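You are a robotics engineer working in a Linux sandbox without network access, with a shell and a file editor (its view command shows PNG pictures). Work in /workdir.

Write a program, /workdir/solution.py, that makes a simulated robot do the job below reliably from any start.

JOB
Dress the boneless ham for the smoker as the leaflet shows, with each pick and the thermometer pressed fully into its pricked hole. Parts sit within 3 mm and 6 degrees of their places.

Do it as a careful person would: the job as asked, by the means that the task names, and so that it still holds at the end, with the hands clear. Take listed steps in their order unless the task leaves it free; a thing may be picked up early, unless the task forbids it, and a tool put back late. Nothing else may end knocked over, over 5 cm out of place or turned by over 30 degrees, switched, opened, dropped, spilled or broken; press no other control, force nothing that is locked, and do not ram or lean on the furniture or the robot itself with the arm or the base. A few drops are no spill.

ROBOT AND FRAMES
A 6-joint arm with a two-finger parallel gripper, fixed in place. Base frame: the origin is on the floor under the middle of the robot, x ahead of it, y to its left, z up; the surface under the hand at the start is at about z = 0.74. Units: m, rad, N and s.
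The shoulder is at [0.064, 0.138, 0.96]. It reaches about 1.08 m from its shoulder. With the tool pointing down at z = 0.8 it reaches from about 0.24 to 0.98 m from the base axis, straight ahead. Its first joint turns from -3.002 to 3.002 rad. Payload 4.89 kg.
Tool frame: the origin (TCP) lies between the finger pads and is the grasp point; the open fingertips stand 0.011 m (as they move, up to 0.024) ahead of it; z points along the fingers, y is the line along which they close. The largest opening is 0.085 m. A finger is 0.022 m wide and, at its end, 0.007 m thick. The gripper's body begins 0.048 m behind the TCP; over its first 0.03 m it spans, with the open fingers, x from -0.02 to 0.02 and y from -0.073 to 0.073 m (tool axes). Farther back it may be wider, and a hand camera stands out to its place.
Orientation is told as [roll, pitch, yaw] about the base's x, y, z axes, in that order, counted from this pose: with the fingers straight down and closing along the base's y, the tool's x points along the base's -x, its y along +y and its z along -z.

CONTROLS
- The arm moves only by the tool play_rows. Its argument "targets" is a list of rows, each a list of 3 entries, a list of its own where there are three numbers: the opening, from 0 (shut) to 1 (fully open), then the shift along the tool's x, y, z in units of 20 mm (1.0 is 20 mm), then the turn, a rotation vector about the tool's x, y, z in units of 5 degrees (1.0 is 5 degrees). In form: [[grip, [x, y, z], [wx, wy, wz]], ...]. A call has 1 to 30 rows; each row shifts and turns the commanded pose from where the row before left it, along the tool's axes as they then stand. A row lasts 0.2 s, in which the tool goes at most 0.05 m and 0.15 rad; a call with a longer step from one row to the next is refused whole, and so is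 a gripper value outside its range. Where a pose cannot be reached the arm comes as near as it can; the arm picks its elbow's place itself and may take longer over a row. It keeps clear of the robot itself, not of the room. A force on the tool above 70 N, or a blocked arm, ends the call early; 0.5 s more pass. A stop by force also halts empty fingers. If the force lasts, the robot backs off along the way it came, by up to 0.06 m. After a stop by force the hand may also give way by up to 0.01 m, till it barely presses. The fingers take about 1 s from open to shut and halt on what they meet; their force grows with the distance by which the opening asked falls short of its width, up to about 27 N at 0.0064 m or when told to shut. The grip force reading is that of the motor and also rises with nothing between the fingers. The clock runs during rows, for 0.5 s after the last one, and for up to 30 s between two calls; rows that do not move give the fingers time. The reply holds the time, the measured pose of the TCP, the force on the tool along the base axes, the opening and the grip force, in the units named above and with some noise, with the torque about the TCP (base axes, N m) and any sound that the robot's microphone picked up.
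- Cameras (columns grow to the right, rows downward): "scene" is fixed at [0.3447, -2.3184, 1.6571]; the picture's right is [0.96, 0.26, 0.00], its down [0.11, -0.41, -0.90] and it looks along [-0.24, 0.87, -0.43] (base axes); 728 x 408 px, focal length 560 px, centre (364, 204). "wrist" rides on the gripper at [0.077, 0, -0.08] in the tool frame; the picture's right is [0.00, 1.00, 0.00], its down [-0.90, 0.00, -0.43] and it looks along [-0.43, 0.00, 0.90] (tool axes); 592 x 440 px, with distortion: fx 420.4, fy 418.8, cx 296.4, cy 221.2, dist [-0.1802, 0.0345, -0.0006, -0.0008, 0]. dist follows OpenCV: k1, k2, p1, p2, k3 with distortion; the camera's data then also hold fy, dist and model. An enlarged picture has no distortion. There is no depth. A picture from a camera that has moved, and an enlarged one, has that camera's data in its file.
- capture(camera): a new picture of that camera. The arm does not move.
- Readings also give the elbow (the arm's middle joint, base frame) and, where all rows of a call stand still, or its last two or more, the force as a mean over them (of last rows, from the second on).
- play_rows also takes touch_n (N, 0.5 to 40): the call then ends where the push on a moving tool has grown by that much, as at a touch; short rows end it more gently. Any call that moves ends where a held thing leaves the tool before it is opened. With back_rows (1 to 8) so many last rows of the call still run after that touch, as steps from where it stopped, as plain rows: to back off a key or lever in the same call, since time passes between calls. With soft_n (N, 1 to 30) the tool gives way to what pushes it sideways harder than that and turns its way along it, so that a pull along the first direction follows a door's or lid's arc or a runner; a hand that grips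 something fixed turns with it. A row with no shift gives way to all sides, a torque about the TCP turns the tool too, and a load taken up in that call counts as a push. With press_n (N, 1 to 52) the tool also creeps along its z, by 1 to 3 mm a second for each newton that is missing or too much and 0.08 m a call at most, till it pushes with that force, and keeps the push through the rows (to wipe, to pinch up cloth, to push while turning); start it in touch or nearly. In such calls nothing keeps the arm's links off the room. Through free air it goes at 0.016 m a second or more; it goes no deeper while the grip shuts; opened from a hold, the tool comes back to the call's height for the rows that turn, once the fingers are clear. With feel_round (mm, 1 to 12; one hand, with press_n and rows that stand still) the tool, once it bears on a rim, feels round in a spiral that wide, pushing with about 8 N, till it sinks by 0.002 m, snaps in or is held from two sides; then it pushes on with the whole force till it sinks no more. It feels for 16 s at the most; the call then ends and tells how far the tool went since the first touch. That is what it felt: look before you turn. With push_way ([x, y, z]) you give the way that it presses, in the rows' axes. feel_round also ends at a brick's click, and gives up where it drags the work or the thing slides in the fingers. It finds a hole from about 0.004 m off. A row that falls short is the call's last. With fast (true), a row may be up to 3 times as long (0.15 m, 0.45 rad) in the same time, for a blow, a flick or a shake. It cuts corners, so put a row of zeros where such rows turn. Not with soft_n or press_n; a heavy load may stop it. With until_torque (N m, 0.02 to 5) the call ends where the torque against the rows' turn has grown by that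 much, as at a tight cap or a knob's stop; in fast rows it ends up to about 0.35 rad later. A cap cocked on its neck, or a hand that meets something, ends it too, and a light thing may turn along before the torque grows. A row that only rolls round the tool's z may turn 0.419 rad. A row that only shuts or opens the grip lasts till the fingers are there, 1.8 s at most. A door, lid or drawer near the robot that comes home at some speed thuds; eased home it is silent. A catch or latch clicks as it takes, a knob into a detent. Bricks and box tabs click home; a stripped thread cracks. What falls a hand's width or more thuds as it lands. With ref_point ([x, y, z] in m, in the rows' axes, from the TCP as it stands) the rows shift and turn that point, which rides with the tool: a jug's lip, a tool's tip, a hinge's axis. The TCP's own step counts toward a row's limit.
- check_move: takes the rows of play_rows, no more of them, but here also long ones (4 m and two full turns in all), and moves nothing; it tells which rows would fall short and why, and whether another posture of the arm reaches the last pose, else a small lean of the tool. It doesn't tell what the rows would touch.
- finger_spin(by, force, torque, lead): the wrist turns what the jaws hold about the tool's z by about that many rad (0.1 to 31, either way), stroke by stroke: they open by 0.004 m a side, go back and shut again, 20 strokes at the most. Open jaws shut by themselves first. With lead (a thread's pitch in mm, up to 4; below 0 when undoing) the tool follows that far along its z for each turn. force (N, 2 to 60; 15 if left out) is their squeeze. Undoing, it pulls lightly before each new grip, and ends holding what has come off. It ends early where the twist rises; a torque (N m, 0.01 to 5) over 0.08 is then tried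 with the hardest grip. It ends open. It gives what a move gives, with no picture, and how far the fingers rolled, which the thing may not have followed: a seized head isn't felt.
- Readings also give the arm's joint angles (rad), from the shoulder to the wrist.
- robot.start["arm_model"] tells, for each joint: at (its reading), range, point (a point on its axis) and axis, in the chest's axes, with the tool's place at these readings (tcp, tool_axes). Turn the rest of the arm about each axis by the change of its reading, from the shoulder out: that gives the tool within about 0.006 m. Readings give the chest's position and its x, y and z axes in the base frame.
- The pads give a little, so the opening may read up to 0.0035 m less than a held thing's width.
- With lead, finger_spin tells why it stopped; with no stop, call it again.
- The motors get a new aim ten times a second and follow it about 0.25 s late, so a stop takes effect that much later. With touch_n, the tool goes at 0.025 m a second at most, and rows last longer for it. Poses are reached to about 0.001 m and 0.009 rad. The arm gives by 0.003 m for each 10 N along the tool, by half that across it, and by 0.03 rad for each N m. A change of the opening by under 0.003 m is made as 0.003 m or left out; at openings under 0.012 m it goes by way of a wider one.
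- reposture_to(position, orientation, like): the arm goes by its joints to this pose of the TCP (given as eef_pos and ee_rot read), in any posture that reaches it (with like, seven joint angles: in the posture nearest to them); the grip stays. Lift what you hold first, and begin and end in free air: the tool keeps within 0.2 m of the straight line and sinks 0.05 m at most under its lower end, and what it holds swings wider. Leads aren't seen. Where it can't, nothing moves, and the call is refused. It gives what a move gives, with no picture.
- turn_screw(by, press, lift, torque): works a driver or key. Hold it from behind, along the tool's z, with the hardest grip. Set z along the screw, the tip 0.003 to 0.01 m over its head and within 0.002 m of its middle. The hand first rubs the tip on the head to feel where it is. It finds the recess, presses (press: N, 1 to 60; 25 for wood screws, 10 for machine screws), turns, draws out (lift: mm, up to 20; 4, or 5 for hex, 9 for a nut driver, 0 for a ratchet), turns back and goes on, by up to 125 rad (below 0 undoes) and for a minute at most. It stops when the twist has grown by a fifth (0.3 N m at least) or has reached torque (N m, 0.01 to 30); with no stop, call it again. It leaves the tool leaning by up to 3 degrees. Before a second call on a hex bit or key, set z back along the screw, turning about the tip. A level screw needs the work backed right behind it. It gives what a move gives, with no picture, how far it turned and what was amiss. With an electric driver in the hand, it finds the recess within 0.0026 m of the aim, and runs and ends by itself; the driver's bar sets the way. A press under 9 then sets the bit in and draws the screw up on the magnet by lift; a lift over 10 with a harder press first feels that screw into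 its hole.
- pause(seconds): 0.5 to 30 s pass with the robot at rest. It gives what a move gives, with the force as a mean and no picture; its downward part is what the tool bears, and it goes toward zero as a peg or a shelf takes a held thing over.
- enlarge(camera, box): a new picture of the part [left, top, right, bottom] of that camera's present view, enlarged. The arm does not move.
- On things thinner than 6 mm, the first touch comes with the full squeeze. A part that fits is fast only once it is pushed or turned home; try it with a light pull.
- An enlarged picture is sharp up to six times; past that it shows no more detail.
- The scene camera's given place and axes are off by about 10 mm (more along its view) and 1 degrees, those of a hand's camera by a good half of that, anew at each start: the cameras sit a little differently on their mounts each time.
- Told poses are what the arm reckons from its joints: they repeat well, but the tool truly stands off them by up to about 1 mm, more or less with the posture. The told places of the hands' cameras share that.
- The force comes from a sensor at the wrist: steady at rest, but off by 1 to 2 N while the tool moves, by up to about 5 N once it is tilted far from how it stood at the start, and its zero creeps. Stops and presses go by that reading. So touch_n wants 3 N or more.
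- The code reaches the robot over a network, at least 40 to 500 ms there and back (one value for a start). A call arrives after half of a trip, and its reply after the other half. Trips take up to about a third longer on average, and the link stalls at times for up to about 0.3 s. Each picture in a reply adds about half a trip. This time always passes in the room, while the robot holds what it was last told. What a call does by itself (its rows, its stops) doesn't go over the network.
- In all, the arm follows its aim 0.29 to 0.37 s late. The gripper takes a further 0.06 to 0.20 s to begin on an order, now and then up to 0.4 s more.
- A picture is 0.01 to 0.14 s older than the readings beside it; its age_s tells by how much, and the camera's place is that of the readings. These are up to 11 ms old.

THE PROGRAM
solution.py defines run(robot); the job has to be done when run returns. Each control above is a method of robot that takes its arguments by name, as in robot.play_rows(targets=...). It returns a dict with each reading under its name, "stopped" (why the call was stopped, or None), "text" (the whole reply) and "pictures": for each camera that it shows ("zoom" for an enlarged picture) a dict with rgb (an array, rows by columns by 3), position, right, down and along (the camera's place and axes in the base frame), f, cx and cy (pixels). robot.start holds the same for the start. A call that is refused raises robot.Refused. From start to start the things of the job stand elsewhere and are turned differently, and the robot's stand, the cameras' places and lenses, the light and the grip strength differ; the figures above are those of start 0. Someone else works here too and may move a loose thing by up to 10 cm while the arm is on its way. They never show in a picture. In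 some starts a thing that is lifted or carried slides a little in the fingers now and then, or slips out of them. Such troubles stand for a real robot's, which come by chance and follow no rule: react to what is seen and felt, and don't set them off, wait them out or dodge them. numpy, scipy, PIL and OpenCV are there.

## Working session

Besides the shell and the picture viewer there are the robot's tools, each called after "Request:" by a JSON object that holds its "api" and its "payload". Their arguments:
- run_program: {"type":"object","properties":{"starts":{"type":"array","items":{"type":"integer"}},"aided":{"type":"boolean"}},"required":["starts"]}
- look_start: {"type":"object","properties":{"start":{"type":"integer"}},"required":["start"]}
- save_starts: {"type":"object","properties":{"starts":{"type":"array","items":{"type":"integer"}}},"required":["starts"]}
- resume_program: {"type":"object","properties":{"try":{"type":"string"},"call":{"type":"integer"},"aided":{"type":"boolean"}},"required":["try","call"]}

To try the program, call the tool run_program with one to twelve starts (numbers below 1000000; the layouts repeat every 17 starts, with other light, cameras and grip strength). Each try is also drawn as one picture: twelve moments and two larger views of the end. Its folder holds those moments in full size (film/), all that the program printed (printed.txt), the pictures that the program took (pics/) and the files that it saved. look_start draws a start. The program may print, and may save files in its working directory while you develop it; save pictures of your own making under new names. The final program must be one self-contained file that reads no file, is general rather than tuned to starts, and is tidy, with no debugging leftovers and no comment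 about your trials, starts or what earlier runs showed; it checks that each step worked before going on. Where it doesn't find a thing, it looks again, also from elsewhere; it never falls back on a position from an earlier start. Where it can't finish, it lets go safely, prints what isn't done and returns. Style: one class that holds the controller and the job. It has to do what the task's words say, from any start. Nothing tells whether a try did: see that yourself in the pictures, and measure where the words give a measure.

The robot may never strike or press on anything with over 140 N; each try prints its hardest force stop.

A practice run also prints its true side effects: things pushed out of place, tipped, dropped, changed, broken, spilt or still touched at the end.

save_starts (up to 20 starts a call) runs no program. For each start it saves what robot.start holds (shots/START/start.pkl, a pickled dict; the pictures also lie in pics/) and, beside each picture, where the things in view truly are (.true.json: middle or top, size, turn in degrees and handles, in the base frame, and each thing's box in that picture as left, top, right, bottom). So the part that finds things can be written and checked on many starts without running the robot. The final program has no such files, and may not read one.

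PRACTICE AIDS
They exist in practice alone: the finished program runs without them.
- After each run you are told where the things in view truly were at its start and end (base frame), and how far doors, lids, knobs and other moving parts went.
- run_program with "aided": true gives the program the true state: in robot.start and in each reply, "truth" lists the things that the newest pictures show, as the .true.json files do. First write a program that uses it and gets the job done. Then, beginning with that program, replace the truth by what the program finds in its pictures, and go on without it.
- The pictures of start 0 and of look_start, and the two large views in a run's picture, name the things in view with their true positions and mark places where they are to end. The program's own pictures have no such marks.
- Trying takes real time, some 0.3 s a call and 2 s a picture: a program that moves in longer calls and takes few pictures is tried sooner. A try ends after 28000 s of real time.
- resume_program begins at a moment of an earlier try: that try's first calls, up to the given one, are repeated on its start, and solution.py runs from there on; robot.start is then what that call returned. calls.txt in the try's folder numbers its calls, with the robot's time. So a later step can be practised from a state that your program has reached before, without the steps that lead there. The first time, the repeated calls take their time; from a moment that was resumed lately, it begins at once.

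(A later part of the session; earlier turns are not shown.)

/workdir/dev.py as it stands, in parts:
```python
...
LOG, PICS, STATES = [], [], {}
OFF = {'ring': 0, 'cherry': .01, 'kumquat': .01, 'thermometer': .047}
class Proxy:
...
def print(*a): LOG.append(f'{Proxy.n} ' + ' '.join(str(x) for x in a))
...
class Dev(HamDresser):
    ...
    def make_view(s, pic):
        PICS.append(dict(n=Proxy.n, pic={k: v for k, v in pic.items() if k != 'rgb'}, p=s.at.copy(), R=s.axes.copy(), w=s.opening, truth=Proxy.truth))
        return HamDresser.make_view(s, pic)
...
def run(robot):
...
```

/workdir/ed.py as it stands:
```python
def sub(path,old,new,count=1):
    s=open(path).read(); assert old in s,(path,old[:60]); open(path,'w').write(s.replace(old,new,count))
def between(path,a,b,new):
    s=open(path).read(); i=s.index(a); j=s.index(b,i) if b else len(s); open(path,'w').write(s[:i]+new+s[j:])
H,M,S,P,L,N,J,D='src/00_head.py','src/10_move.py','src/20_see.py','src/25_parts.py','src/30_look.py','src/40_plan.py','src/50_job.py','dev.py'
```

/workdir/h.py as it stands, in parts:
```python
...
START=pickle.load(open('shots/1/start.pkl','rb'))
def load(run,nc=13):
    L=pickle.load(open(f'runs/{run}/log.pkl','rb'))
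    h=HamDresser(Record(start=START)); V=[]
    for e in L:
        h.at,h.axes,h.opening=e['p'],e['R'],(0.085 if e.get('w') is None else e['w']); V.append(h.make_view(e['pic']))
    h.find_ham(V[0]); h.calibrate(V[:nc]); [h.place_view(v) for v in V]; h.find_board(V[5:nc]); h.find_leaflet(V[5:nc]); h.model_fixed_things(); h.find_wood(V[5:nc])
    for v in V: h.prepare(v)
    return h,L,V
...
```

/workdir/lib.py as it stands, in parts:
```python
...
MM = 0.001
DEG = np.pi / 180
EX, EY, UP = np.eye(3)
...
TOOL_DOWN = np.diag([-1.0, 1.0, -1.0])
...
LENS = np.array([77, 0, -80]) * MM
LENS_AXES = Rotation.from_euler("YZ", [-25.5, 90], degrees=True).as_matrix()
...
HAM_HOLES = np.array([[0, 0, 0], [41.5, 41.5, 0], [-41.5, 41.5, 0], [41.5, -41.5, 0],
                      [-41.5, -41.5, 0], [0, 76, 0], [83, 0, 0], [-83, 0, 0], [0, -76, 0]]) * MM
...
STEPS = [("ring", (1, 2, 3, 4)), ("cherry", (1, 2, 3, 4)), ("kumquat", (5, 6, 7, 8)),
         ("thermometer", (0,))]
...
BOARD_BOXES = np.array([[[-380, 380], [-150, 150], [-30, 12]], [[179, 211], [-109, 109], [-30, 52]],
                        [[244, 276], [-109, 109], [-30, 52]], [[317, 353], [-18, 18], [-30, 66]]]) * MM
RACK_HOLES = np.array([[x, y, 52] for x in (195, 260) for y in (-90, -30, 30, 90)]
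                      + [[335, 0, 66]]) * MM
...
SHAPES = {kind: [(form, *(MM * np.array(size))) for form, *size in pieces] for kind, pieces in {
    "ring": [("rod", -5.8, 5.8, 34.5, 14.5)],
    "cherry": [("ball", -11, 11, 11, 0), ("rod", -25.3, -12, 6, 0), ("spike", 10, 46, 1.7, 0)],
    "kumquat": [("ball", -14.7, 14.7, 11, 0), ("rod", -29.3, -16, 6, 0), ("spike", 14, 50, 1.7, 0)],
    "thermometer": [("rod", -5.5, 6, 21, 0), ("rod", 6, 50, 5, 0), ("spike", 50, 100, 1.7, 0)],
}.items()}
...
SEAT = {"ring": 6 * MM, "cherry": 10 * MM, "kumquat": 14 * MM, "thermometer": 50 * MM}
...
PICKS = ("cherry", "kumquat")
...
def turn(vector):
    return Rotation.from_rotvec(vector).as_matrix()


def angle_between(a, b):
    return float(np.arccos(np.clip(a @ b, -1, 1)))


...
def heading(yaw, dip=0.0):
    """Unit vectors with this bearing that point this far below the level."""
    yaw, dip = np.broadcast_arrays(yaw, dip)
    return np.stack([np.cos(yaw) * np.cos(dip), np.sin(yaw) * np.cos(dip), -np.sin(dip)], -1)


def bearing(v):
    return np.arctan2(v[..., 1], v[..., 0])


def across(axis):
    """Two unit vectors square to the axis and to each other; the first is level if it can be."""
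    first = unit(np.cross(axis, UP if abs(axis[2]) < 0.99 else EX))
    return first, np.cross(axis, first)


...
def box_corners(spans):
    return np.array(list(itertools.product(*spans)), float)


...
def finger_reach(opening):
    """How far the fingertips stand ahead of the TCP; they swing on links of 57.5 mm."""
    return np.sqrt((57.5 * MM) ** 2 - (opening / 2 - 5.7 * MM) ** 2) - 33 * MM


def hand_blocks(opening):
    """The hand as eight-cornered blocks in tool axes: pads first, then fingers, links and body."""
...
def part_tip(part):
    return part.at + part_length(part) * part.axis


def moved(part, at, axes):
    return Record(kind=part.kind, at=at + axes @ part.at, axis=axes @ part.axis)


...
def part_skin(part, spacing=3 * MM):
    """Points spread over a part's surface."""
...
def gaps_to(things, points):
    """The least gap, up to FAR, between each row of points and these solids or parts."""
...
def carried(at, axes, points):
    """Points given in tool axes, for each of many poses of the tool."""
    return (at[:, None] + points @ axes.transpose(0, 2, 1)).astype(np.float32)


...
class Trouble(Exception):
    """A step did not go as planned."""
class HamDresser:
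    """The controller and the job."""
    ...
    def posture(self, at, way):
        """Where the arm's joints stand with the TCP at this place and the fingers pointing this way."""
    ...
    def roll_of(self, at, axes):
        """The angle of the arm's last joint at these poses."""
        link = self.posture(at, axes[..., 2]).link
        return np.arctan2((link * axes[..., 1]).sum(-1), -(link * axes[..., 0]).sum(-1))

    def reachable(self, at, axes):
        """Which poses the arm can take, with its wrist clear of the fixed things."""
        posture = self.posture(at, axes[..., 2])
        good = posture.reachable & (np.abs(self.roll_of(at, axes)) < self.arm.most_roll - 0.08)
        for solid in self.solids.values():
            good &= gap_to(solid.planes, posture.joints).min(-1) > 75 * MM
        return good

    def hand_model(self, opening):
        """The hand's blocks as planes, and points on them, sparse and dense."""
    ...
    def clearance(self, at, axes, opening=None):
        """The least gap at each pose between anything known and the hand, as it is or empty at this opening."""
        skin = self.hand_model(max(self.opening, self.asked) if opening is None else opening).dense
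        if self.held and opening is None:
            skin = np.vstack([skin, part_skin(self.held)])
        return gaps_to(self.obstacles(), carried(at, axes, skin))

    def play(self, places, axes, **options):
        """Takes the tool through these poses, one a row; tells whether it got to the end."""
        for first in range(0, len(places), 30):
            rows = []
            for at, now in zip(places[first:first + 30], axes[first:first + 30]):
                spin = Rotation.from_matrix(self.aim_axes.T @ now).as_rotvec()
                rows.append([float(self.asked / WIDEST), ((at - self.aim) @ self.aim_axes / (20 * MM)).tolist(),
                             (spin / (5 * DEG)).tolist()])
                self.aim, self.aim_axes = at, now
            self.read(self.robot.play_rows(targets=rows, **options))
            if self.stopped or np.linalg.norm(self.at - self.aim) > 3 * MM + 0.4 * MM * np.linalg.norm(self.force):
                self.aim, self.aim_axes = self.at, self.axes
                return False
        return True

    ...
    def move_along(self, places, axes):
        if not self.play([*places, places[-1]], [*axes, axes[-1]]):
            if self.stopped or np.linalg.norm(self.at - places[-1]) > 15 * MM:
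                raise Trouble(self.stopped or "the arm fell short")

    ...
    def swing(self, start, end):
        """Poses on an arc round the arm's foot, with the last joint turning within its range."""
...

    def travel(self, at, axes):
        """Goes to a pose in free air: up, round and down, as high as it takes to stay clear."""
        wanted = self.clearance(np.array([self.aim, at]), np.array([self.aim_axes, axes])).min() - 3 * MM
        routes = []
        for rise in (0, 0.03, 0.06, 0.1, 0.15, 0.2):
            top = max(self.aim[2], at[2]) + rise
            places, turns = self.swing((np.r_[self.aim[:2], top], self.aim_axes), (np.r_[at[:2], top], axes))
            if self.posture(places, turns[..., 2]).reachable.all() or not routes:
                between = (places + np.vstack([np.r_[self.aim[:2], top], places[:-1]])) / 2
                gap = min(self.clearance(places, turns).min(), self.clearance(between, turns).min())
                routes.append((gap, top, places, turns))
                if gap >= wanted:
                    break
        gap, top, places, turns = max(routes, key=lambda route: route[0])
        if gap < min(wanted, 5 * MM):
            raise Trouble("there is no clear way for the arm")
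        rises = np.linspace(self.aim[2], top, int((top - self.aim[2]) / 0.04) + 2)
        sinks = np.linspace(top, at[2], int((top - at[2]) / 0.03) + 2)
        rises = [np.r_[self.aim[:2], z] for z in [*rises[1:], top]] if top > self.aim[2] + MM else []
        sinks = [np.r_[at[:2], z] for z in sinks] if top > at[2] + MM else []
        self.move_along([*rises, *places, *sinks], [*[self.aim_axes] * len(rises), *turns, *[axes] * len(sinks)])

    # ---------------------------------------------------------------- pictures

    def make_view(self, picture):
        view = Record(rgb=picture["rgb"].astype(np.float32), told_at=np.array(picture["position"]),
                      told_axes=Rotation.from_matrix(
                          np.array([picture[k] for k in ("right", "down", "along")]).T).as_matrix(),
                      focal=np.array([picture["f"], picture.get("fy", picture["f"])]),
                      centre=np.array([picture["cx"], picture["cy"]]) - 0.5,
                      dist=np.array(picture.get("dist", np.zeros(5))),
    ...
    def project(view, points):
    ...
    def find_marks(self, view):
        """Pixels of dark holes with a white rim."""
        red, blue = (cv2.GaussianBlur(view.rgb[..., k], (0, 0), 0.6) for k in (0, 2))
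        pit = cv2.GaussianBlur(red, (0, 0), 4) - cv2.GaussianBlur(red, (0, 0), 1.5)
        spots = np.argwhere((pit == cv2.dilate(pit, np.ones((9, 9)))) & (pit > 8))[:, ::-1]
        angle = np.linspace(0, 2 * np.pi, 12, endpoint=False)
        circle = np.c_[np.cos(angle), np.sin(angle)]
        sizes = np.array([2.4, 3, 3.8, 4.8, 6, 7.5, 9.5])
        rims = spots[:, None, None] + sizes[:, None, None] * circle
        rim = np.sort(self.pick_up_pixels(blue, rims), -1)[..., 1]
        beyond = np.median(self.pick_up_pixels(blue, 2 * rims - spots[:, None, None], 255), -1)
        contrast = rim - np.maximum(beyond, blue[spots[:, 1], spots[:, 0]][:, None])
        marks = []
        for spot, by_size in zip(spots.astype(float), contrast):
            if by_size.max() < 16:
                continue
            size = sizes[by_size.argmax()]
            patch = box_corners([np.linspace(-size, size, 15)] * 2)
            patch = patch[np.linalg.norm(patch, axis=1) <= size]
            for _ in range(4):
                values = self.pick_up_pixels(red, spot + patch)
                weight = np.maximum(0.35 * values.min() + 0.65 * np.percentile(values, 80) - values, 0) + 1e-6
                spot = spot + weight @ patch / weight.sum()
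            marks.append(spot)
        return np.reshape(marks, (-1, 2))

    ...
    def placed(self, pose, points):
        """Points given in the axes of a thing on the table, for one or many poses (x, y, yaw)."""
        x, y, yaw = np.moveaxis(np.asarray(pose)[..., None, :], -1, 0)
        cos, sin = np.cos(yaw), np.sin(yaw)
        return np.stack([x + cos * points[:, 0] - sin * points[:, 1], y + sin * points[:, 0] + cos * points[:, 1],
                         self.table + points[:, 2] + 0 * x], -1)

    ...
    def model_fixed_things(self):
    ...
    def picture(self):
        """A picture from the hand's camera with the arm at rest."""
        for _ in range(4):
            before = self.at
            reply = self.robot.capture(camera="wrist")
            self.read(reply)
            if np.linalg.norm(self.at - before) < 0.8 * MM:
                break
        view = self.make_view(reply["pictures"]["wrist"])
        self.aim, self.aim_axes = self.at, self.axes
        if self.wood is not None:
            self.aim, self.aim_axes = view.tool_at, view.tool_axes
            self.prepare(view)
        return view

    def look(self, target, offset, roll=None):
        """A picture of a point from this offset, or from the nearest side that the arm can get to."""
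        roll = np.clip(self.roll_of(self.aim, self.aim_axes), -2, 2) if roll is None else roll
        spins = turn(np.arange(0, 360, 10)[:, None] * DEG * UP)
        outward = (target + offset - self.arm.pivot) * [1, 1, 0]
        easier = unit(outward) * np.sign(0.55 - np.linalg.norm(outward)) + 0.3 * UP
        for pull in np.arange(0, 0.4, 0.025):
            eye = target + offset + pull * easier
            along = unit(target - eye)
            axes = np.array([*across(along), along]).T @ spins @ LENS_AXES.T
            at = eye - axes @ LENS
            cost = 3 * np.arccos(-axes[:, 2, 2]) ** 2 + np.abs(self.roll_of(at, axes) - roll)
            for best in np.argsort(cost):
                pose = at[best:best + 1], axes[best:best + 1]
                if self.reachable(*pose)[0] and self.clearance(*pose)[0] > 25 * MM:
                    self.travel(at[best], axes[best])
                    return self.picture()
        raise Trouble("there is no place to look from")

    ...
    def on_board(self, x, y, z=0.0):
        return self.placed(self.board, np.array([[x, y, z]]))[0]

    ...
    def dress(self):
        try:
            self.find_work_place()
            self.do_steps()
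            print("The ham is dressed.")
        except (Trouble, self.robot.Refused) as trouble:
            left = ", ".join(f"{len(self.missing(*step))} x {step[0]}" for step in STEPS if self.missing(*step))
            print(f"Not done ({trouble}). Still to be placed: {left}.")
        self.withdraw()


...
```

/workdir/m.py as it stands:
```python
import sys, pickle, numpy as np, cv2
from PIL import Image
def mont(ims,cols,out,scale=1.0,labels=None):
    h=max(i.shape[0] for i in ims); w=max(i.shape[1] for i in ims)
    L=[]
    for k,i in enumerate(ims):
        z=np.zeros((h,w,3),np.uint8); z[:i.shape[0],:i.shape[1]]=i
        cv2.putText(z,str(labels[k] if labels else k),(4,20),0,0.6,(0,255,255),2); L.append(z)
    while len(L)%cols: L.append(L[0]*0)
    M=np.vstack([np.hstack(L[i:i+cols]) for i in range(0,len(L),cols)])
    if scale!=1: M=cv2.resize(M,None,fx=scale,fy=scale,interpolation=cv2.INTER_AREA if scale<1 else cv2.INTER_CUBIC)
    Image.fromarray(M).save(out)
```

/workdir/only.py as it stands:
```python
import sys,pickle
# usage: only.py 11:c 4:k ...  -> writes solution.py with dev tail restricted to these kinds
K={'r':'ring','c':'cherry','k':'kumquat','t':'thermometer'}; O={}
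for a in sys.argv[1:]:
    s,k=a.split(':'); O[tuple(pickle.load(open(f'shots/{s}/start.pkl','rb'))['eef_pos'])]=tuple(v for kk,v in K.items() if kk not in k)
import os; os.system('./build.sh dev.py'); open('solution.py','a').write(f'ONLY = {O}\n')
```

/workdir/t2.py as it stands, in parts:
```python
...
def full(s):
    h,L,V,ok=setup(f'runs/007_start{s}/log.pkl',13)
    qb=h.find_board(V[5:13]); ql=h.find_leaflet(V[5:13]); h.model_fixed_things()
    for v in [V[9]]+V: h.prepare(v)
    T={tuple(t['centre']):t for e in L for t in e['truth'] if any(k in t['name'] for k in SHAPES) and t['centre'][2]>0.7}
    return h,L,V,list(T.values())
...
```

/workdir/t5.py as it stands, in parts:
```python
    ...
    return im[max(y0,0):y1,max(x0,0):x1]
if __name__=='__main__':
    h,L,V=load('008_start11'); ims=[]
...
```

```bash
cd /workdir; python - <<'EOF'
from ed import *
between(L,"        for _ in range(4):\n            before","        self.aim, self.aim_axes = self.at, self.axes\n        if self.wood",'''        view = self.make_view(self.robot.capture(camera="wrist")["pictures"]["wrist"])
''')
sub(L,'''        """A picture from the hand's camera with the arm at rest."""''','''        """A picture from the hand's camera; further moves count from the pose that it gives."""''')
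sub(M,"[*places, places[-1]], [*axes, axes[-1]]","[*places, places[-1], places[-1]], [*axes, axes[-1], axes[-1]]")
EOF
cat > mock.py <<'EOF'
"""python mock.py SEED [kinds] : crude offline world to catch logic errors"""
import sys,os,pickle,builtins,time
os.system('cd /workdir; cat src/*.py dev.py > tmp/mk%d.py'%os.getpid()); sys.path.insert(0,'tmp'); X=__import__('mk%d'%os.getpid()); os.remove('tmp/mk%d.py'%os.getpid())
globals().update({k:v for k,v in vars(X).items() if k not in('print','__name__')})
COL={'ring':[(215,195,60)],'cherry':[(190,15,20),(225,195,130),(225,195,130)],'kumquat':[(235,140,20),(225,195,130),(225,195,130)],'thermometer':[(190,190,190),(150,150,150),(200,200,200)]}
def rest(g,p):
    """drop a part to a resting pose, crudely"""
    fixed=list(g.solids.values())
    def drop(q):
        S=part_skin(q); zs=np.arange(0.16,-0.12,-0.0005); gaps=gaps_to(fixed,(S+zs[:,None,None]*UP).astype(np.float32)); return zs[np.argmax(gaps<0)]+0.0005
    best=None
    for dip in ([90,80,70] if p.kind=='ring' else range(-30,40,3)):
        q=Record(kind=p.kind,at=p.at.copy(),axis=heading(bearing(p.axis),dip*DEG)); q.at[2]=0.8; q.at=q.at+UP*drop(q)
        z=(q.at+q.axis*{'ring':0,'cherry':-.003,'kumquat':-.003,'thermometer':.015}[p.kind])[2]
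        if best is None or z<best[0]-1e-4: best=(z,q)
    p.at,p.axis=best[1].at,best[1].axis
class Mock:
    class Refused(Exception): pass
    def __init__(s,seed):
        s.rng=rng=np.random.default_rng(seed); st=pickle.load(open(f'shots/{seed%17}/start.pkl','rb')); s.start=st; s.cam=st['pictures']['wrist']
        s.g=g=HamDresser(Record(start=st)); g.table=0.74; c=np.array([rng.uniform(.39,.54),0]); c[1]=.85-c[0]+rng.uniform(-.07,.08); yaw=-45*DEG
        g.ham=Record(at=np.r_[c,.842],yaw=yaw); g.holes=g.ham.at+HAM_HOLES@turn(UP*yaw).T; g.board=np.r_[c-0.007,yaw]; g.leaflet=np.r_[g.on_board(rng.uniform(-.08,.06),0.2)[:2],yaw+rng.uniform(-.14,.14)]; g.model_fixed_things()
        s.at,s.axes,s.w,s.asked,s.t=g.at,g.axes,0.085,0.085,0; s.parts=[]; s.held=None; s.mount=rng.normal(size=6)*0.005; s.F=np.zeros(3); s.text=''
        for kind,hs in STEPS:
            for _ in hs:
                while True:
                    u,v=(rng.uniform(-.4,-.19),rng.uniform(-.15,.15)) if kind=='ring' else (rng.uniform(.12,.45),rng.uniform(-.21,.18))
                    p=Record(kind=kind,at=g.on_board(u,v),axis=heading(rng.uniform(0,7)),seated=False); rest(g,p)
                    if gaps_to([g.solids['ham'],g.solids['leaflet']]+s.parts,part_skin(p)[None])[0]>0.002 and p.at[2]<(0.775 if kind!='thermometer' else 0.82) and abs(p.axis[2])<(1.1 if kind=='ring' else .45): break
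                s.parts.append(p)
    def reply(s,stopped=None):
        e=Rotation.from_matrix(s.axes@TOOL_DOWN).as_euler('xyz'); t,s.text=s.text,''
        return dict(eef_pos=s.at.copy(),ee_rot=e,ft_force=s.F,grip_width=s.w,finger_force=6.0 if s.held else 0,stopped=stopped,text=t,time_s=s.t)
    def pause(s,seconds): s.t+=seconds+0.5; return s.reply()
    def play_rows(s,targets,touch_n=None):
        assert 1<=len(targets)<=30; s.t+=1; s.F=np.zeros(3); g=s.g
        for grip,d,r in targets:
            d=np.array(d)*0.02; r=np.array(r)*5*DEG
            if np.linalg.norm(d)>0.05 or np.linalg.norm(r)>0.15 or not 0<=grip<=1: raise s.Refused(f'step {d} {r}')
            s.t+=max(0.2,np.linalg.norm(d)/0.025 if touch_n else 0)
            s.at=s.at+s.axes@d; s.axes=s.axes@turn(r); s.grip(grip*0.085)
            if not g.posture(s.at,s.axes[:,2]).reachable or abs(g.roll_of(s.at,s.axes))>3.002: X.print('  MOCK unreachable')
            hand=carried(s.at[None],s.axes[None],g.hand_model(s.w).dense)
            if s.held:
                p,loc=s.held; q=moved(loc,s.at,s.axes); p.at,p.axis=q.at,q.axis
                if p.kind in PICKS and np.linalg.norm(r)>0.01 and touch_n and np.linalg.norm(d)<0.004 and p.at[2]<0.83: loc.axis=turn(-r)@loc.axis
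                tip=part_tip(p)
                if p.kind!='ring' and touch_n and tip[2]<0.842 and p.at[2]>0.845 and np.linalg.norm(tip-g.ham.at)<0.1 and np.linalg.norm((g.holes-tip)[:,:2],axis=1).min()>0.0023 and d@s.axes[2]<0: s.F=UP*4; return s.reply('touch')
            for p in s.parts:
                if s.w<0.003 and hasattr(p,'hole') and gaps_to([p],hand)[0]<-0.0005 and touch_n:
                    s.F=UP*touch_n; p.at=g.holes[p.hole]+SEAT[p.kind]*UP; s.text='' if p.seated else 'heard: snap'; p.seated=True; return s.reply('touch')
            others=[p for p in s.parts if not(s.held and p is s.held[0])]
            if gaps_to(g.solids.values(),hand)[0]<-0.0005: X.print('  MOCK hit fixed',gaps_to(g.solids.values(),hand)*1000); 
            elif gaps_to(others,hand)[0]<-0.002: X.print('  MOCK hit part',gaps_to(others,hand)*1000)
        return s.reply()
    def grip(s,w):
        if w==s.asked: return
        s.asked=w; g=s.g
        if s.held and w<s.w: return
        if s.held:
            p=s.held[0]; s.held=None; off=np.linalg.norm((g.holes-part_tip(p))[:,:2],axis=1)
            if p.kind!='ring' and off.min()<0.0025 and p.axis[2]<-0.95: p.hole=off.argmin(); p.at=g.holes[p.hole]+(SEAT[p.kind]+MM)*UP; p.axis=-UP
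            else: rest(g,p)
        s.w=w
        for p in s.parts:
            S=(part_skin(p,0.001)-s.at)@s.axes if np.linalg.norm(p.at-s.at)<0.08 else np.ones((1,3)); S=S[(abs(S[:,0])<0.011)&(S[:,2]<finger_reach(w))&(S[:,2]>-0.02)&(abs(S[:,1])<0.045)]
            if len(S) and np.ptp(S[:,1])>w+0.001 and w>0 and np.ptp(S[:,1])<w+0.01 and abs(S[:,1].max()+S[:,1].min())<0.016:
                loc=moved(p,-s.at@s.axes,s.axes.T); loc.at[1]-=(S[:,1].max()+S[:,1].min())/2; s.held=(p,loc); s.w=np.ptp(S[:,1])-0.0005; break
    def capture(s,camera):
        s.t+=0.3; g=s.g; R=s.axes@LENS_AXES; pos=s.at+s.axes@LENS; c=s.cam
        v=Record(at=pos+R@s.mount[:3],axes=R@turn(s.mount[3:]),dist=c['dist'],focal=np.array([c['f'],c['fy']]),centre=np.array([c['cx'],c['cy']])-.5)
        im=np.zeros((880,1184,3),np.uint8); im[:]=(170,120,60)
        def poly(P,col):
            u,d=g.project(v,P); u=u[d>0.01]
            if len(u)>2: cv2.fillConvexPoly(im,cv2.convexHull(((u*2+.5)*16).astype(np.int32)),tuple(map(int,col)),8,4)
        def quad(A,B,C,col,n=8):
            for i in range(n):
                for j in range(n): poly(np.array([A+(B-A)*(i+a)/n+(C-A)*(j+b)/n for a in(0,1) for b in(0,1)]),col)
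        disc=lambda c,r:c+r*heading(np.arange(20)*np.pi/10)
        Lf=g.placed(g.leaflet,np.array([[-.21,0,0],[.21,0,0],[-.21,.32*np.cos(55*DEG),.32*np.sin(55*DEG)]])); quad(*Lf,(215,215,210))
        B=g.placed(g.board,box_corners(BOARD_BOXES[0])); quad(B[1],B[3],B[5],(195,145,78))
        def paint(p):
            if p.kind=='ring':
                keep=im.copy(); poly(part_skin(p),np.array(COL['ring'][0])*0.7); e1,e2=across(p.axis); a=np.arange(40)[:,None]*np.pi/20; C=np.cos(a)*e1+np.sin(a)*e2; up=-p.axis*np.sign(-p.axis@(v.at-p.at))
                poly(p.at+up*.0058+C*.0345,COL['ring'][0]); poly(p.at+up*.0058+C*.0145,np.array(COL['ring'][0])*0.6)
                m=[cv2.fillConvexPoly(np.zeros(im.shape[:2],np.uint8),(g.project(v,p.at+up*z+C*.0145)[0]*2+1).astype(np.int32),1) for z in(.0058,-.0058)]; m=(m[0]&m[1])>0; im[m]=keep[m]; return
            S=part_skin(p,0.0015); al=(S-p.at)@p.axis; full=SHAPES[p.kind]
            for k in sorted(range(3),key=lambda k:-np.linalg.norm(p.at+p.axis*(full[k][1]+full[k][2])/2-v.at)):
                f,lo,hi,r,_=full[k]; e1,e2=across(p.axis); a=np.arange(32)[:,None]*np.pi/16; C=np.cos(a)*e1+np.sin(a)*e2
                prof=[(hi*np.cos(t),r*np.sin(t)) for t in np.linspace(0,np.pi,20)] if f=='ball' else [(lo,r),(hi,r)] if f=='rod' else [(lo,r),(hi-.006,r),(hi,0)]
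                if f=='spike' and hasattr(p,'hole'): continue
                poly(np.vstack([p.at+p.axis*z+C*q for z,q in prof]),COL[p.kind][k])
        low=[p for p in s.parts if p.at[2]<0.79 and not(s.held and p is s.held[0])]
        for p in low: paint(p)
        for b in BOARD_BOXES[1:]:
            b=b.copy(); b[2,0]=.012; P=g.placed(g.board,box_corners(b))
            for j in range(6): poly(np.vstack([P[[0,1,4,5]]+(P[2]-P[0])*(j+e)/6 for e in(0,1)]),(110,62,40))
            quad(P[1],P[3],P[5],(140,85,55),4)
        for h in g.placed(g.board,RACK_HOLES): poly(disc(h,.0025),(15,10,8))
        a=np.arange(40)*np.pi/20; o=np.c_[np.cos(a),np.sin(a)]; o=np.sign(o)*abs(o)**.77
        poly(g.placed([*g.ham.at[:2],g.ham.yaw],np.vstack([np.c_[o*z[:2],np.full(40,z[2])] for z in [(120,96,12),(131,106,57),(112,90,102)]])*MM),(125,55,28))
        for h in g.holes: poly(disc(h,.0055),(215,190,160)); poly(disc(h,.0025),(25,20,20))
        for p in sorted([p for p in s.parts if all(p is not q for q in low)],key=lambda p:p.at[2]+(1 if s.held and p is s.held[0] else 0)): paint(p)
        for b in hand_blocks(s.w)[:8]: poly(s.at+b@s.axes.T,(35,35,35))
        rgb=np.clip(cv2.GaussianBlur(cv2.resize(im,(592,440),interpolation=cv2.INTER_AREA).astype(np.float32),(0,0),.6)+s.rng.normal(size=(440,592,3))*1.5,0,255).astype(np.uint8); s.last=rgb
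        T=[dict(name=p.kind,centre=p.at+p.axis*OFF[p.kind],tilt=round(angle_between(p.axis,-UP)/DEG)) for p in s.parts]
        return dict(stopped=None,text='',truth=T,pictures=dict(wrist=dict(c,rgb=rgb,position=pos,right=R[:,0],down=R[:,1],along=R[:,2])))
if __name__=='__main__':
    seed=int(sys.argv[1]); m=Mock(seed)
    if len(sys.argv)>2: Dev.skip=tuple(k for k,_ in STEPS if k[0] not in sys.argv[2])
    os.makedirs(f'tmp/mock{seed}',exist_ok=True); os.chdir(f'tmp/mock{seed}'); X.run(m); cv2.imwrite('last.png',m.last[...,::-1])
    print(seed,*[l for l in LOG if any(w in l for w in('MOCK','Trying','Not done','dressed','Error','Abort','end t'))][:14],sep='\n  ')
EOF
export OMP_NUM_THREADS=1; (timeout 550 python mock.py 1 > tmp/o1 2>&1 & timeout 550 python mock.py 2 > tmp/o2 2>&1; wait); cat tmp/o1 tmp/o2 | cut -c1-200 | tail -60
```

```text
1
  2   MOCK unreachable
  2   MOCK unreachable
  2   MOCK unreachable
  2   MOCK unreachable
  2   MOCK unreachable
  2   MOCK unreachable
  2   MOCK unreachable
  14   MOCK unreachable
  14   MOCK unreachable
  26   MOCK unreachable
  26   MOCK unreachable
  26   MOCK unreachable
  26   MOCK unreachable
  26   MOCK unreachable
2
  176 Trying again: there is no free edge to turn the pick on.
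  404 The ham is dressed.
  406 end t=931 real 88 cpu 120
```

```bash
cd /workdir; grep -v MOCK tmp/mock1/log.txt | grep -E "Trying|Not done|dressed|end t|Error" | head; grep -E "advance" tmp/mock2/log.txt | awk '{printf "%s:%s ",$4,$NF}'; sed -n '/advance kumquat/,$p' tmp/mock2/log.txt | head -24 | cut -c1-150; cat > t15.py <<'EOF'
from h import *
h=HamDresser(Record(start=START)); start=bearing(h.at-h.arm.pivot); print(h.arm)
for far in (.6,.8,.4):
    spot=np.r_[(h.arm.pivot+far*heading(start))[:2],.74]; h.travel=lambda at,axes:print(far,at*1000,axes[:,2]*100,h.roll_of(at,axes),h.posture(at,axes[:,2]).reachable,h.posture(at+0.03*UP,axes[:,2]).reachable); h.picture=lambda:0; h.look(spot,.53*UP,0)
EOF
python t15.py
```

```text
212 Trying again: the hand has no room to grip the cherry.
237 Trying again: the hand has no room to grip the cherry.
261 Trying again: the hand has no room to grip the cherry.
285 Trying again: the hand has no room to grip the cherry.
309 Trying again: the hand has no room to grip the cherry.
333 Trying again: the hand has no room to grip the cherry.
357 Trying again: the hand has no room to grip the cherry.
357 end t=752 real 121 cpu 152
ring:t=52 ring:t=92 ring:t=135 ring:t=176 cherry:t=223 cherry:t=291 cherry:t=359 cherry:t=403 cherry:t=473 cherry:t=514 kumquat:t=589 kumquat:t=656 kumquat:t=719 kumquat:t=787 thermometer:t=864 259 == advance kumquat [5, 6, 7, 8] t=589
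265 examine kumquat q0.92 m1.79 err [-0.  0.  0.] dtilt -0 tilt 93 moved [ 0.  0. -0.]
265 take kumquat cost 1.2 P w 22 open 36 lean 93 ay 0.00 tilt 0 
268   feel 6.0 True [ 0.  0. -0.] F [0. 0. 0.]
269   grip 22.0 -> 22.0 f 0.0
270   grip 18.7 -> 21.5 f 6.0
271   held w 21.5 asked 18.7 f 6.0
271 pivot
276 measure q 0.93 lean 30 dat [0. 0. 0.] dtip [ 0.4  0.1 -0.2] err [-0.1 -0.1 -0. ] dtilt 0 tilt 0
277   exact [ 0.  0. -0.]
278   feel 3.5 True [0. 0. 0.] F [0. 0. 0.]
279   feel 5.0 True [0. 0. 0.] F [0. 0. 0.]
282 released q0.90 off [ 0.  -0.   1.1] letgo [ 0.  0. 18.] err [0.  0.  0.1] dtilt 0 tilt 0
282 press proud 1.1
285   exact [ 0.  0. -0.]
286   stop: touch F [ 0.  0. 17.]
286   !! heard: snap
286   feel 17.0 False [ 0.   0.  13.1] F [ 0.  0. 17.]
287 == advance kumquat [6, 7, 8] t=656
293 examine kumquat q0.90 m1.72 err [-0. -0.  0.] dtilt -0 tilt 93 moved [-0.   0.1 -0.1]
293 take kumquat cost 1.2 P w 22 open 36 lean 93 ay -0.00 tilt 0 
296   feel 6.0 True [ 0.  0. -0.] F [0. 0. 0.]
297   grip 22.0 -> 22.0 f 0.0
298   grip 18.7 -> 21.5 f 6.0
namespace(pivot=array([0.1, 0. , 1. ]), offset=np.float64(0.13403379), upper=np.float64(0.4250125753034262), fore=np.float64(0.3919894267527096), wrist=np.float64(0.10000389000000001), tool=np.float64(0.24209068), most_roll=3.05433, most_bend=2.86234)
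0.6 [ 613.   311.6 1164.6] [-40.5 -14.7 -90.3] -0.037744497039002484 True False
0.8 [ 759.4  364.9 1164.6] [ -7.5  42.4 -90.3] 1.5701326504803341 True True
0.4 [ 441.2  205.8 1164.6] [-42.4  -7.5 -90.3] 0.004198323793021556 True True
```

```bash
cd /workdir; python - <<'EOF'
from ed import *
between(M,"    def travel(",None,'''    def route(self, at, axes, top):
        """Poses that lead up to this height, round and down to a pose; or directly there if no height is given."""
        if top is None:
            return self.swing((self.aim, self.aim_axes), (at, axes))
        places, turns = self.swing((np.r_[self.aim[:2], top], self.aim_axes), (np.r_[at[:2], top], axes))
        rises = np.linspace(self.aim[2], top, int((top - self.aim[2]) / 0.04) + 2)
        sinks = np.linspace(top, at[2], int((top - at[2]) / 0.03) + 2)
        rises = [np.r_[self.aim[:2], z] for z in [*rises[1:], top]] if top > self.aim[2] + MM else []
        sinks = [np.r_[at[:2], z] for z in sinks] if top > at[2] + MM else []
        return (np.array([*rises, *places, *sinks]),
                np.array([*[self.aim_axes] * len(rises), *turns, *[axes] * len(sinks)]))

    def travel(self, at, axes):
        """Goes to a pose in free air, on as high a way as it takes to stay clear."""
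        wanted = self.clearance(np.array([self.aim, at]), np.array([self.aim_axes, axes])).min() - 2 * MM
        level = max(self.aim[2], at[2])
        tops = [None] * bool(wanted > 25 * MM) + [level + rise for rise in (0, 0.03, 0.06, 0.1, 0.15, 0.2)]
        routes = []
        for top in tops:
            places, turns = self.route(at, axes, top)
            between = (places + np.vstack([self.aim, places[:-1]])) / 2
            gap = min(self.clearance(places, turns).min(), self.clearance(between, turns).min())
            within_reach = self.posture(places, turns[..., 2]).reachable.all()
            routes.append((gap >= min(wanted, 5 * MM), within_reach, gap, places, turns))
            if gap >= wanted and within_reach:
                break
        clear, _, _, places, turns = max(routes, key=lambda route: route[:3])
        if not clear:
            raise Trouble("there is no clear way for the arm")
        self.move_along(places, turns)
''')
sub(L,"if self.reachable(*pose)[0] and self.clearance(*pose)[0] > 25 * MM:","if self.reachable(at[best] + [[0, 0, 0], [0, 0, 0.03]], axes[best]).all() and self.clearance(*pose)[0] > 28 * MM:")
EOF
export OMP_NUM_THREADS=1; (timeout 550 python mock.py 1 t > tmp/o1 2>&1 & timeout 550 python mock.py 9 k > tmp/o2 2>&1; wait); cat tmp/o1 tmp/o2 | cut -c1-200 | grep -v "^ *File\|^    \|^ *~" | tail -30;  python only.py 11:c 2:t 5:c 8:k 6:t
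```

```text
1
  55 Traceback (most recent call last):
mk3493.Abort

  55 end t=111 real 15 cpu 36
9
  145 Traceback (most recent call last):
mk3492.Abort

  145 end t=313 real 31 cpu 46
```

```bash
cd /workdir && ls && wc -l src/*.py solution.py && tail -40 solution.py
```

```text
base.py
build.sh
cal.py
dev.py
dev_common.py
ed.py
exp1.py
exp2.py
exp3.py
g1.py
g2.py
g3.py
g4.py
h.py
lib.py
m.py
mock.py
mont.py
only.py
pics
runs
shots
show.py
solution.py
src
start0
t1.py
t10.py
t11.py
t12.py
t13.py
t14.py
t15.py
t2.py
t3.py
t4.py
t5.py
t6.py
t7.py
t8.py
t9.py
tmp
   328 src/00_head.py
   191 src/10_move.py
   250 src/20_see.py
   231 src/25_parts.py
   176 src/30_look.py
   162 src/40_plan.py
   251 src/50_job.py
  1682 solution.py
  3271 total
        print(f'measure q {q:.2f} lean {np.arctan2(h.axis[0],h.axis[2])/DEG:.0f}', 'dat', (h.at - b.at) * 1000, 'dtip', (part_tip(h) - part_tip(b)) * 1000, terr(moved(h, s.aim, s.aim_axes))); return q
    skip = (); troubles = 0
    def choose_part(s, kind): return HamDresser.choose_part(s, kind)
    def recover(s):
        s.troubles += 1
        if s.troubles > MAXT: raise Abort()
        HamDresser.recover(s)
    def do_steps(s):
        mine = [st for st in STEPS if st[0] not in s.skip]; rest = [st for st in STEPS if st[0] in s.skip]
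        STEPS[:] = mine + rest; s.n_mine = len(mine); HamDresser.do_steps(s)
    def inspect(s):
        STATES[Proxy.n] = s.state()
        n = len(s.home); HamDresser.inspect(s); print('inspect', n, '->', len(s.home))
        if s.skip and not any(s.missing(*st) for st in STEPS[:s.n_mine]): raise Abort()
    def find_released(s, part, hole):
        STATES[Proxy.n] = s.state()
        p = HamDresser.find_released(s, part, hole); print('released', f'q{p.quality:.2f}', 'off', (p.at - s.holes[hole] - SEAT[p.kind] * UP) * 1000, 'letgo', (part.at - s.holes[hole] - SEAT[p.kind] * UP) * 1000, terr(p)); return p
    def go_exactly(s, at, axes):
        HamDresser.go_exactly(s, at, axes); print('  exact', (s.at - at) * 1000)
    def pivot(s): print('pivot'); HamDresser.pivot(s)
    def lay_down(s): print('lay down'); HamDresser.lay_down(s)
    def press_home(s, part, hole):
        print('press', f'proud {(part.at[2]-s.holes[hole][2]-SEAT[part.kind])*1000:.1f}'); HamDresser.press_home(s, part, hole)
    def feel(s, at, axes=None, force=6.0, step=5 * MM):
        r = HamDresser.feel(s, at, axes, force, step)
        print('  feel', force, r, (s.at - at) * 1000, 'F', s.force)
        return r
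MAXT = 6
ONLY = {}
class Abort(BaseException): pass
def run(robot):
    s = Dev(Proxy(robot)); t0 = time.time()
    for k, v in ONLY.items():
        if np.linalg.norm(np.array(k) - s.at) < 0.002: Dev.skip = v
    try: s.dress()
    except BaseException: print(traceback.format_exc()[-900:])
    finally:
        print('end', f't={Proxy.t:.0f} real {time.time()-t0:.0f} cpu {time.process_time():.0f}')
        pickle.dump(dict(pics=PICS, states=STATES), open('log.pkl', 'wb')); open('log.txt', 'w').write('\n'.join(LOG) + '\n')
ONLY = {(0.5595, -0.0359, 1.098): ('ring', 'kumquat', 'thermometer'), (0.5587, 0.0472, 1.1338): ('ring', 'cherry', 'kumquat'), (0.3347, 0.464, 1.0468): ('ring', 'kumquat', 'thermometer'), (0.2457, 0.4254, 1.0366): ('ring', 'cherry', 'thermometer'), (0.5066, 0.2813, 1.096): ('ring', 'cherry', 'kumquat')}
```

Request:
{"api": "run_program", "payload": {"starts": [11,2,5,8,6], "aided": true}}

```text
start 11: the program ran to its end; ended at 168 s after 81 calls; force stops 0; side effects: garnish cherry2 is still touched; picture: runs/014_start11/film.png
truly, at the start (base frame, m): pineapple ring middle [0.269, 0.59, 0.758], turned -2.0 degrees; pineapple ring middle [0.258, 0.431, 0.758], turned -104.0 degrees; pineapple ring middle [0.12, 0.517, 0.758], turned -79.0 degrees; cherry pick middle [0.492, 0.132, 0.764], turned -175.0 degrees; cherry pick middle [0.685, -0.003, 0.752], turned 78.0 degrees; cherry pick middle [0.417, 0.12, 0.752], turned 126.0 degrees; cherry pick middle [0.717, 0.299, 0.764], turned 42.0 degrees; kumquat pick middle [0.501, 0.085, 0.752], turned -26.0 degrees; kumquat pick middle [0.741, 0.093, 0.762], turned -80.0 degrees; kumquat pick middle [0.723, 0.034, 0.752], turned -150.0 degrees; kumquat pick middle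 [0.719, 0.363, 0.752], turned 35.0 degrees; meat thermometer middle [0.579, 0.009, 0.757], turned -83.0 degrees
truly, at the end (base frame, m): pineapple ring middle [0.374, 0.537, 0.758], turned 133.0 degrees; pineapple ring middle [0.269, 0.59, 0.758], turned -2.0 degrees; pineapple ring middle [0.258, 0.431, 0.758], turned -104.0 degrees; pineapple ring middle [0.12, 0.517, 0.758], turned -79.0 degrees; cherry pick middle [0.685, -0.003, 0.752], turned 78.0 degrees; cherry pick middle [0.129, 0.629, 0.85], turned -162.0 degrees; cherry pick middle [0.717, 0.299, 0.764], turned 42.0 degrees; kumquat pick middle [0.501, 0.085, 0.752], turned -25.0 degrees; kumquat pick middle [0.741, 0.093, 0.762], turned -80.0 degrees; kumquat pick middle [0.723, 0.034, 0.752], turned -150.0 degrees; kumquat pick middle [0.719, 0.363, 0.752], turned 35.0 degrees; meat thermometer middle [0.579, 0.009, 0.757], turned -83.0 degrees

start 2: the program ran to its end; ended at 541 s after 233 calls; force stops 0; side effects: none; picture: runs/014_start2/film.png
truly, at the start (base frame, m): pineapple ring middle [0.202, 0.665, 0.758], turned -9.0 degrees; pineapple ring middle [0.153, 0.467, 0.758], turned 11.0 degrees; pineapple ring middle [0.041, 0.591, 0.758], turned 9.0 degrees; cherry pick middle [0.544, 0.092, 0.764], turned -142.0 degrees; cherry pick middle [0.437, 0.123, 0.764], turned -155.0 degrees; cherry pick middle [0.383, 0.144, 0.764], turned 103.0 degrees; cherry pick middle [0.614, 0.333, 0.764], turned -59.0 degrees; kumquat pick middle [0.596, 0.044, 0.751], turned 54.0 degrees; kumquat pick middle [0.651, 0.116, 0.751], turned -128.0 degrees; kumquat pick middle [0.516, 0.049, 0.762], turned 39.0 degrees; kumquat pick middle [0.662, 0.238, 0.762],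 turned -123.0 degrees; meat thermometer middle [0.554, 0.251, 0.799], turned -32.0 degrees
truly, at the end (base frame, m): pineapple ring middle [0.249, 0.574, 0.758], turned -45.0 degrees; pineapple ring middle [0.202, 0.665, 0.758], turned -9.0 degrees; pineapple ring middle [0.153, 0.467, 0.758], turned 11.0 degrees; pineapple ring middle [0.041, 0.591, 0.758], turned 9.0 degrees; cherry pick middle [0.544, 0.091, 0.764], turned -142.0 degrees; cherry pick middle [0.383, 0.144, 0.764], turned 103.0 degrees; kumquat pick middle [0.596, 0.044, 0.751], turned 54.0 degrees; kumquat pick middle [0.651, 0.116, 0.751], turned -128.0 degrees; kumquat pick middle [0.516, 0.049, 0.762], turned 39.0 degrees; kumquat pick middle [0.662, 0.238, 0.762], turned -123.0 degrees; meat thermometer middle [0.359, 0.394, 0.845], turned -47.0 degrees; boneless ham middle [0.358, 0.394, 0.797], turned -45.0 degrees; carving board middle [0.351, 0.387, 0.773], turned -45.0 degrees; ham garnish leaflet middle [0.531, 0.627, 0.873], turned -41.0 degrees

start 5: the program ran to its end; ended at 385 s after 163 calls; force stops 0; side effects: none; picture: runs/014_start5/film.png
truly, at the start (base frame, m): pineapple ring middle [0.284, 0.68, 0.758], turned -45.0 degrees; pineapple ring middle [0.154, 0.804, 0.757], turned 175.0 degrees; pineapple ring middle [0.173, 0.554, 0.758], turned -147.0 degrees; pineapple ring middle [0.125, 0.646, 0.758], turned -121.0 degrees; cherry pick middle [0.461, 0.291, 0.792], turned -45.0 degrees; cherry pick middle [0.455, 0.169, 0.752], turned 99.0 degrees; cherry pick middle [0.568, 0.206, 0.764], turned -64.0 degrees; cherry pick middle [0.669, 0.326, 0.764], turned -61.0 degrees; kumquat pick middle [0.534, 0.149, 0.762], turned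 14.0 degrees; kumquat pick middle [0.351, 0.254, 0.752], turned 66.0 degrees; kumquat pick middle [0.67, 0.191, 0.75], turned -119.0 degrees; kumquat pick middle [0.62, 0.435, 0.762], turned 29.0 degrees; meat thermometer middle [0.474, 0.246, 0.758], turned 51.0 degrees; boneless ham middle [0.394, 0.5, 0.797], turned -45.0 degrees; carving board middle [0.387, 0.493, 0.773], turned -45.0 degrees; ham garnish leaflet middle [0.624, 0.652, 0.873], turned -45.0 degrees
truly, at the end (base frame, m): pineapple ring middle [0.284, 0.68, 0.758], turned -45.0 degrees; pineapple ring middle [0.154, 0.804, 0.757], turned 175.0 degrees; pineapple ring middle [0.173, 0.554, 0.758], turned -147.0 degrees; pineapple ring middle [0.125, 0.646, 0.758], turned -121.0 degrees; cherry pick middle [0.394, 0.559, 0.842], turned -14.0 degrees; cherry pick middle [0.335, 0.5, 0.842], turned 117.0 degrees; cherry pick middle [0.453, 0.5, 0.842], turned 167.0 degrees; cherry pick middle [0.394, 0.441, 0.842], turned 151.0 degrees; kumquat pick middle [0.534, 0.149, 0.762], turned 14.0 degrees; kumquat pick middle [0.351, 0.254, 0.752], turned 66.0 degrees; kumquat pick middle [0.671, 0.192, 0.75], turned -117.0 degrees; kumquat pick middle [0.62, 0.435, 0.762], turned 29.0 degrees; meat thermometer middle [0.476, 0.244, 0.757], turned -16.0 degrees; boneless ham middle [0.394, 0.5, 0.797], turned -45.0 degrees; carving board middle [0.387, 0.493, 0.773], turned -45.0 degrees; ham garnish leaflet middle [0.624, 0.652, 0.873], turned -45.0 degrees

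start 8: the program ran to its end; ended at 394 s after 179 calls; force stops 1, the hardest at 70 N; side effects: garnish kumquat3 is still touched; picture: runs/014_start8/film.png
truly, at the start (base frame, m): pineapple ring middle [0.284, 0.61, 0.758], turned -45.0 degrees; pineapple ring middle [0.218, 0.707, 0.758], turned -33.0 degrees; pineapple ring middle [0.159, 0.482, 0.758], turned -64.0 degrees; pineapple ring middle [0.077, 0.627, 0.758], turned -81.0 degrees; cherry pick middle [0.39, 0.166, 0.752], turned 68.0 degrees; cherry pick middle [0.39, 0.244, 0.764], turned 135.0 degrees; cherry pick middle [0.454, 0.258, 0.764], turned 139.0 degrees; cherry pick middle [0.709, 0.24, 0.764], turned 162.0 degrees; kumquat pick middle [0.549, 0.132, 0.764], turned 41.0 degrees; kumquat pick middle [0.476, 0.065, 0.752], turned -111.0 degrees; kumquat pick middle [0.636, 0.351, 0.762], turned -144.0 degrees; meat thermometer middle [0.66, 0.122, 0.757], turned 9.0 degrees; boneless ham middle [0.394, 0.429, 0.797], turned -45.0 degrees; carving board middle [0.387, 0.422, 0.773], turned -45.0 degrees; ham garnish leaflet middle [0.57, 0.648, 0.873], turned -43.0 degrees
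truly, at the end (base frame, m): pineapple ring middle [0.284, 0.61, 0.758], turned -45.0 degrees; pineapple ring middle [0.218, 0.707, 0.758], turned -33.0 degrees; pineapple ring middle [0.159, 0.482, 0.758], turned -63.0 degrees; pineapple ring middle [0.077, 0.627, 0.758], turned -81.0 degrees; cherry pick middle [0.39, 0.166, 0.752], turned 68.0 degrees; cherry pick middle [0.39, 0.244, 0.764], turned 135.0 degrees; cherry pick middle [0.709, 0.24, 0.764], turned 162.0 degrees; kumquat pick middle [0.448, 0.483, 0.846], turned -162.0 degrees; kumquat pick middle [0.544, 0.53, 0.753], turned 68.0 degrees; kumquat pick middle [0.097, 0.769, 0.852], turned -119.0 degrees; meat thermometer middle [0.66, 0.122, 0.757], turned 9.0 degrees

start 6: the program ran to its end; ended at 212 s after 100 calls; force stops 0; side effects: none; picture: runs/014_start6/film.png
truly, at the start (base frame, m): pineapple ring middle [0.243, 0.473, 0.758], turned -51.0 degrees; pineapple ring middle [0.273, 0.687, 0.756], turned 171.0 degrees; cherry pick middle [0.543, 0.029, 0.764], turned 95.0 degrees; cherry pick middle [0.369, 0.111, 0.752], turned 44.0 degrees; cherry pick middle [0.484, 0.055, 0.764], turned -152.0 degrees; cherry pick middle [0.662, 0.264, 0.764], turned -95.0 degrees; kumquat pick middle [0.563, 0.086, 0.764], turned -58.0 degrees; kumquat pick middle [0.394, 0.136, 0.764], turned 70.0 degrees; kumquat pick middle [0.701, 0.062, 0.75], turned -146.0 degrees; kumquat pick middle [0.71, 0.122, 0.752], turned -19.0 degrees; meat thermometer middle [0.548, 0.146, 0.805], turned 103.0 degrees; boneless ham middle [0.394, 0.359, 0.797], turned -45.0 degrees; carving board middle [0.387, 0.351, 0.773], turned -45.0 degrees; ham garnish leaflet middle [0.636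, 0.522, 0.873], turned -43.0 degrees
truly, at the end (base frame, m): pineapple ring middle [0.326, 0.572, 0.758], turned -36.0 degrees; pineapple ring middle [0.243, 0.473, 0.758], turned -51.0 degrees; pineapple ring middle [0.086, 0.523, 0.758], turned 83.0 degrees; pineapple ring middle [0.273, 0.687, 0.756], turned 171.0 degrees; meat thermometer middle [0.394, 0.359, 0.845], turned 133.0 degrees; boneless ham middle [0.394, 0.359, 0.797], turned -45.0 degrees; carving board middle [0.387, 0.351, 0.773], turned -45.0 degrees; ham garnish leaflet middle [0.636, 0.522, 0.873], turned -43.0 degrees
```

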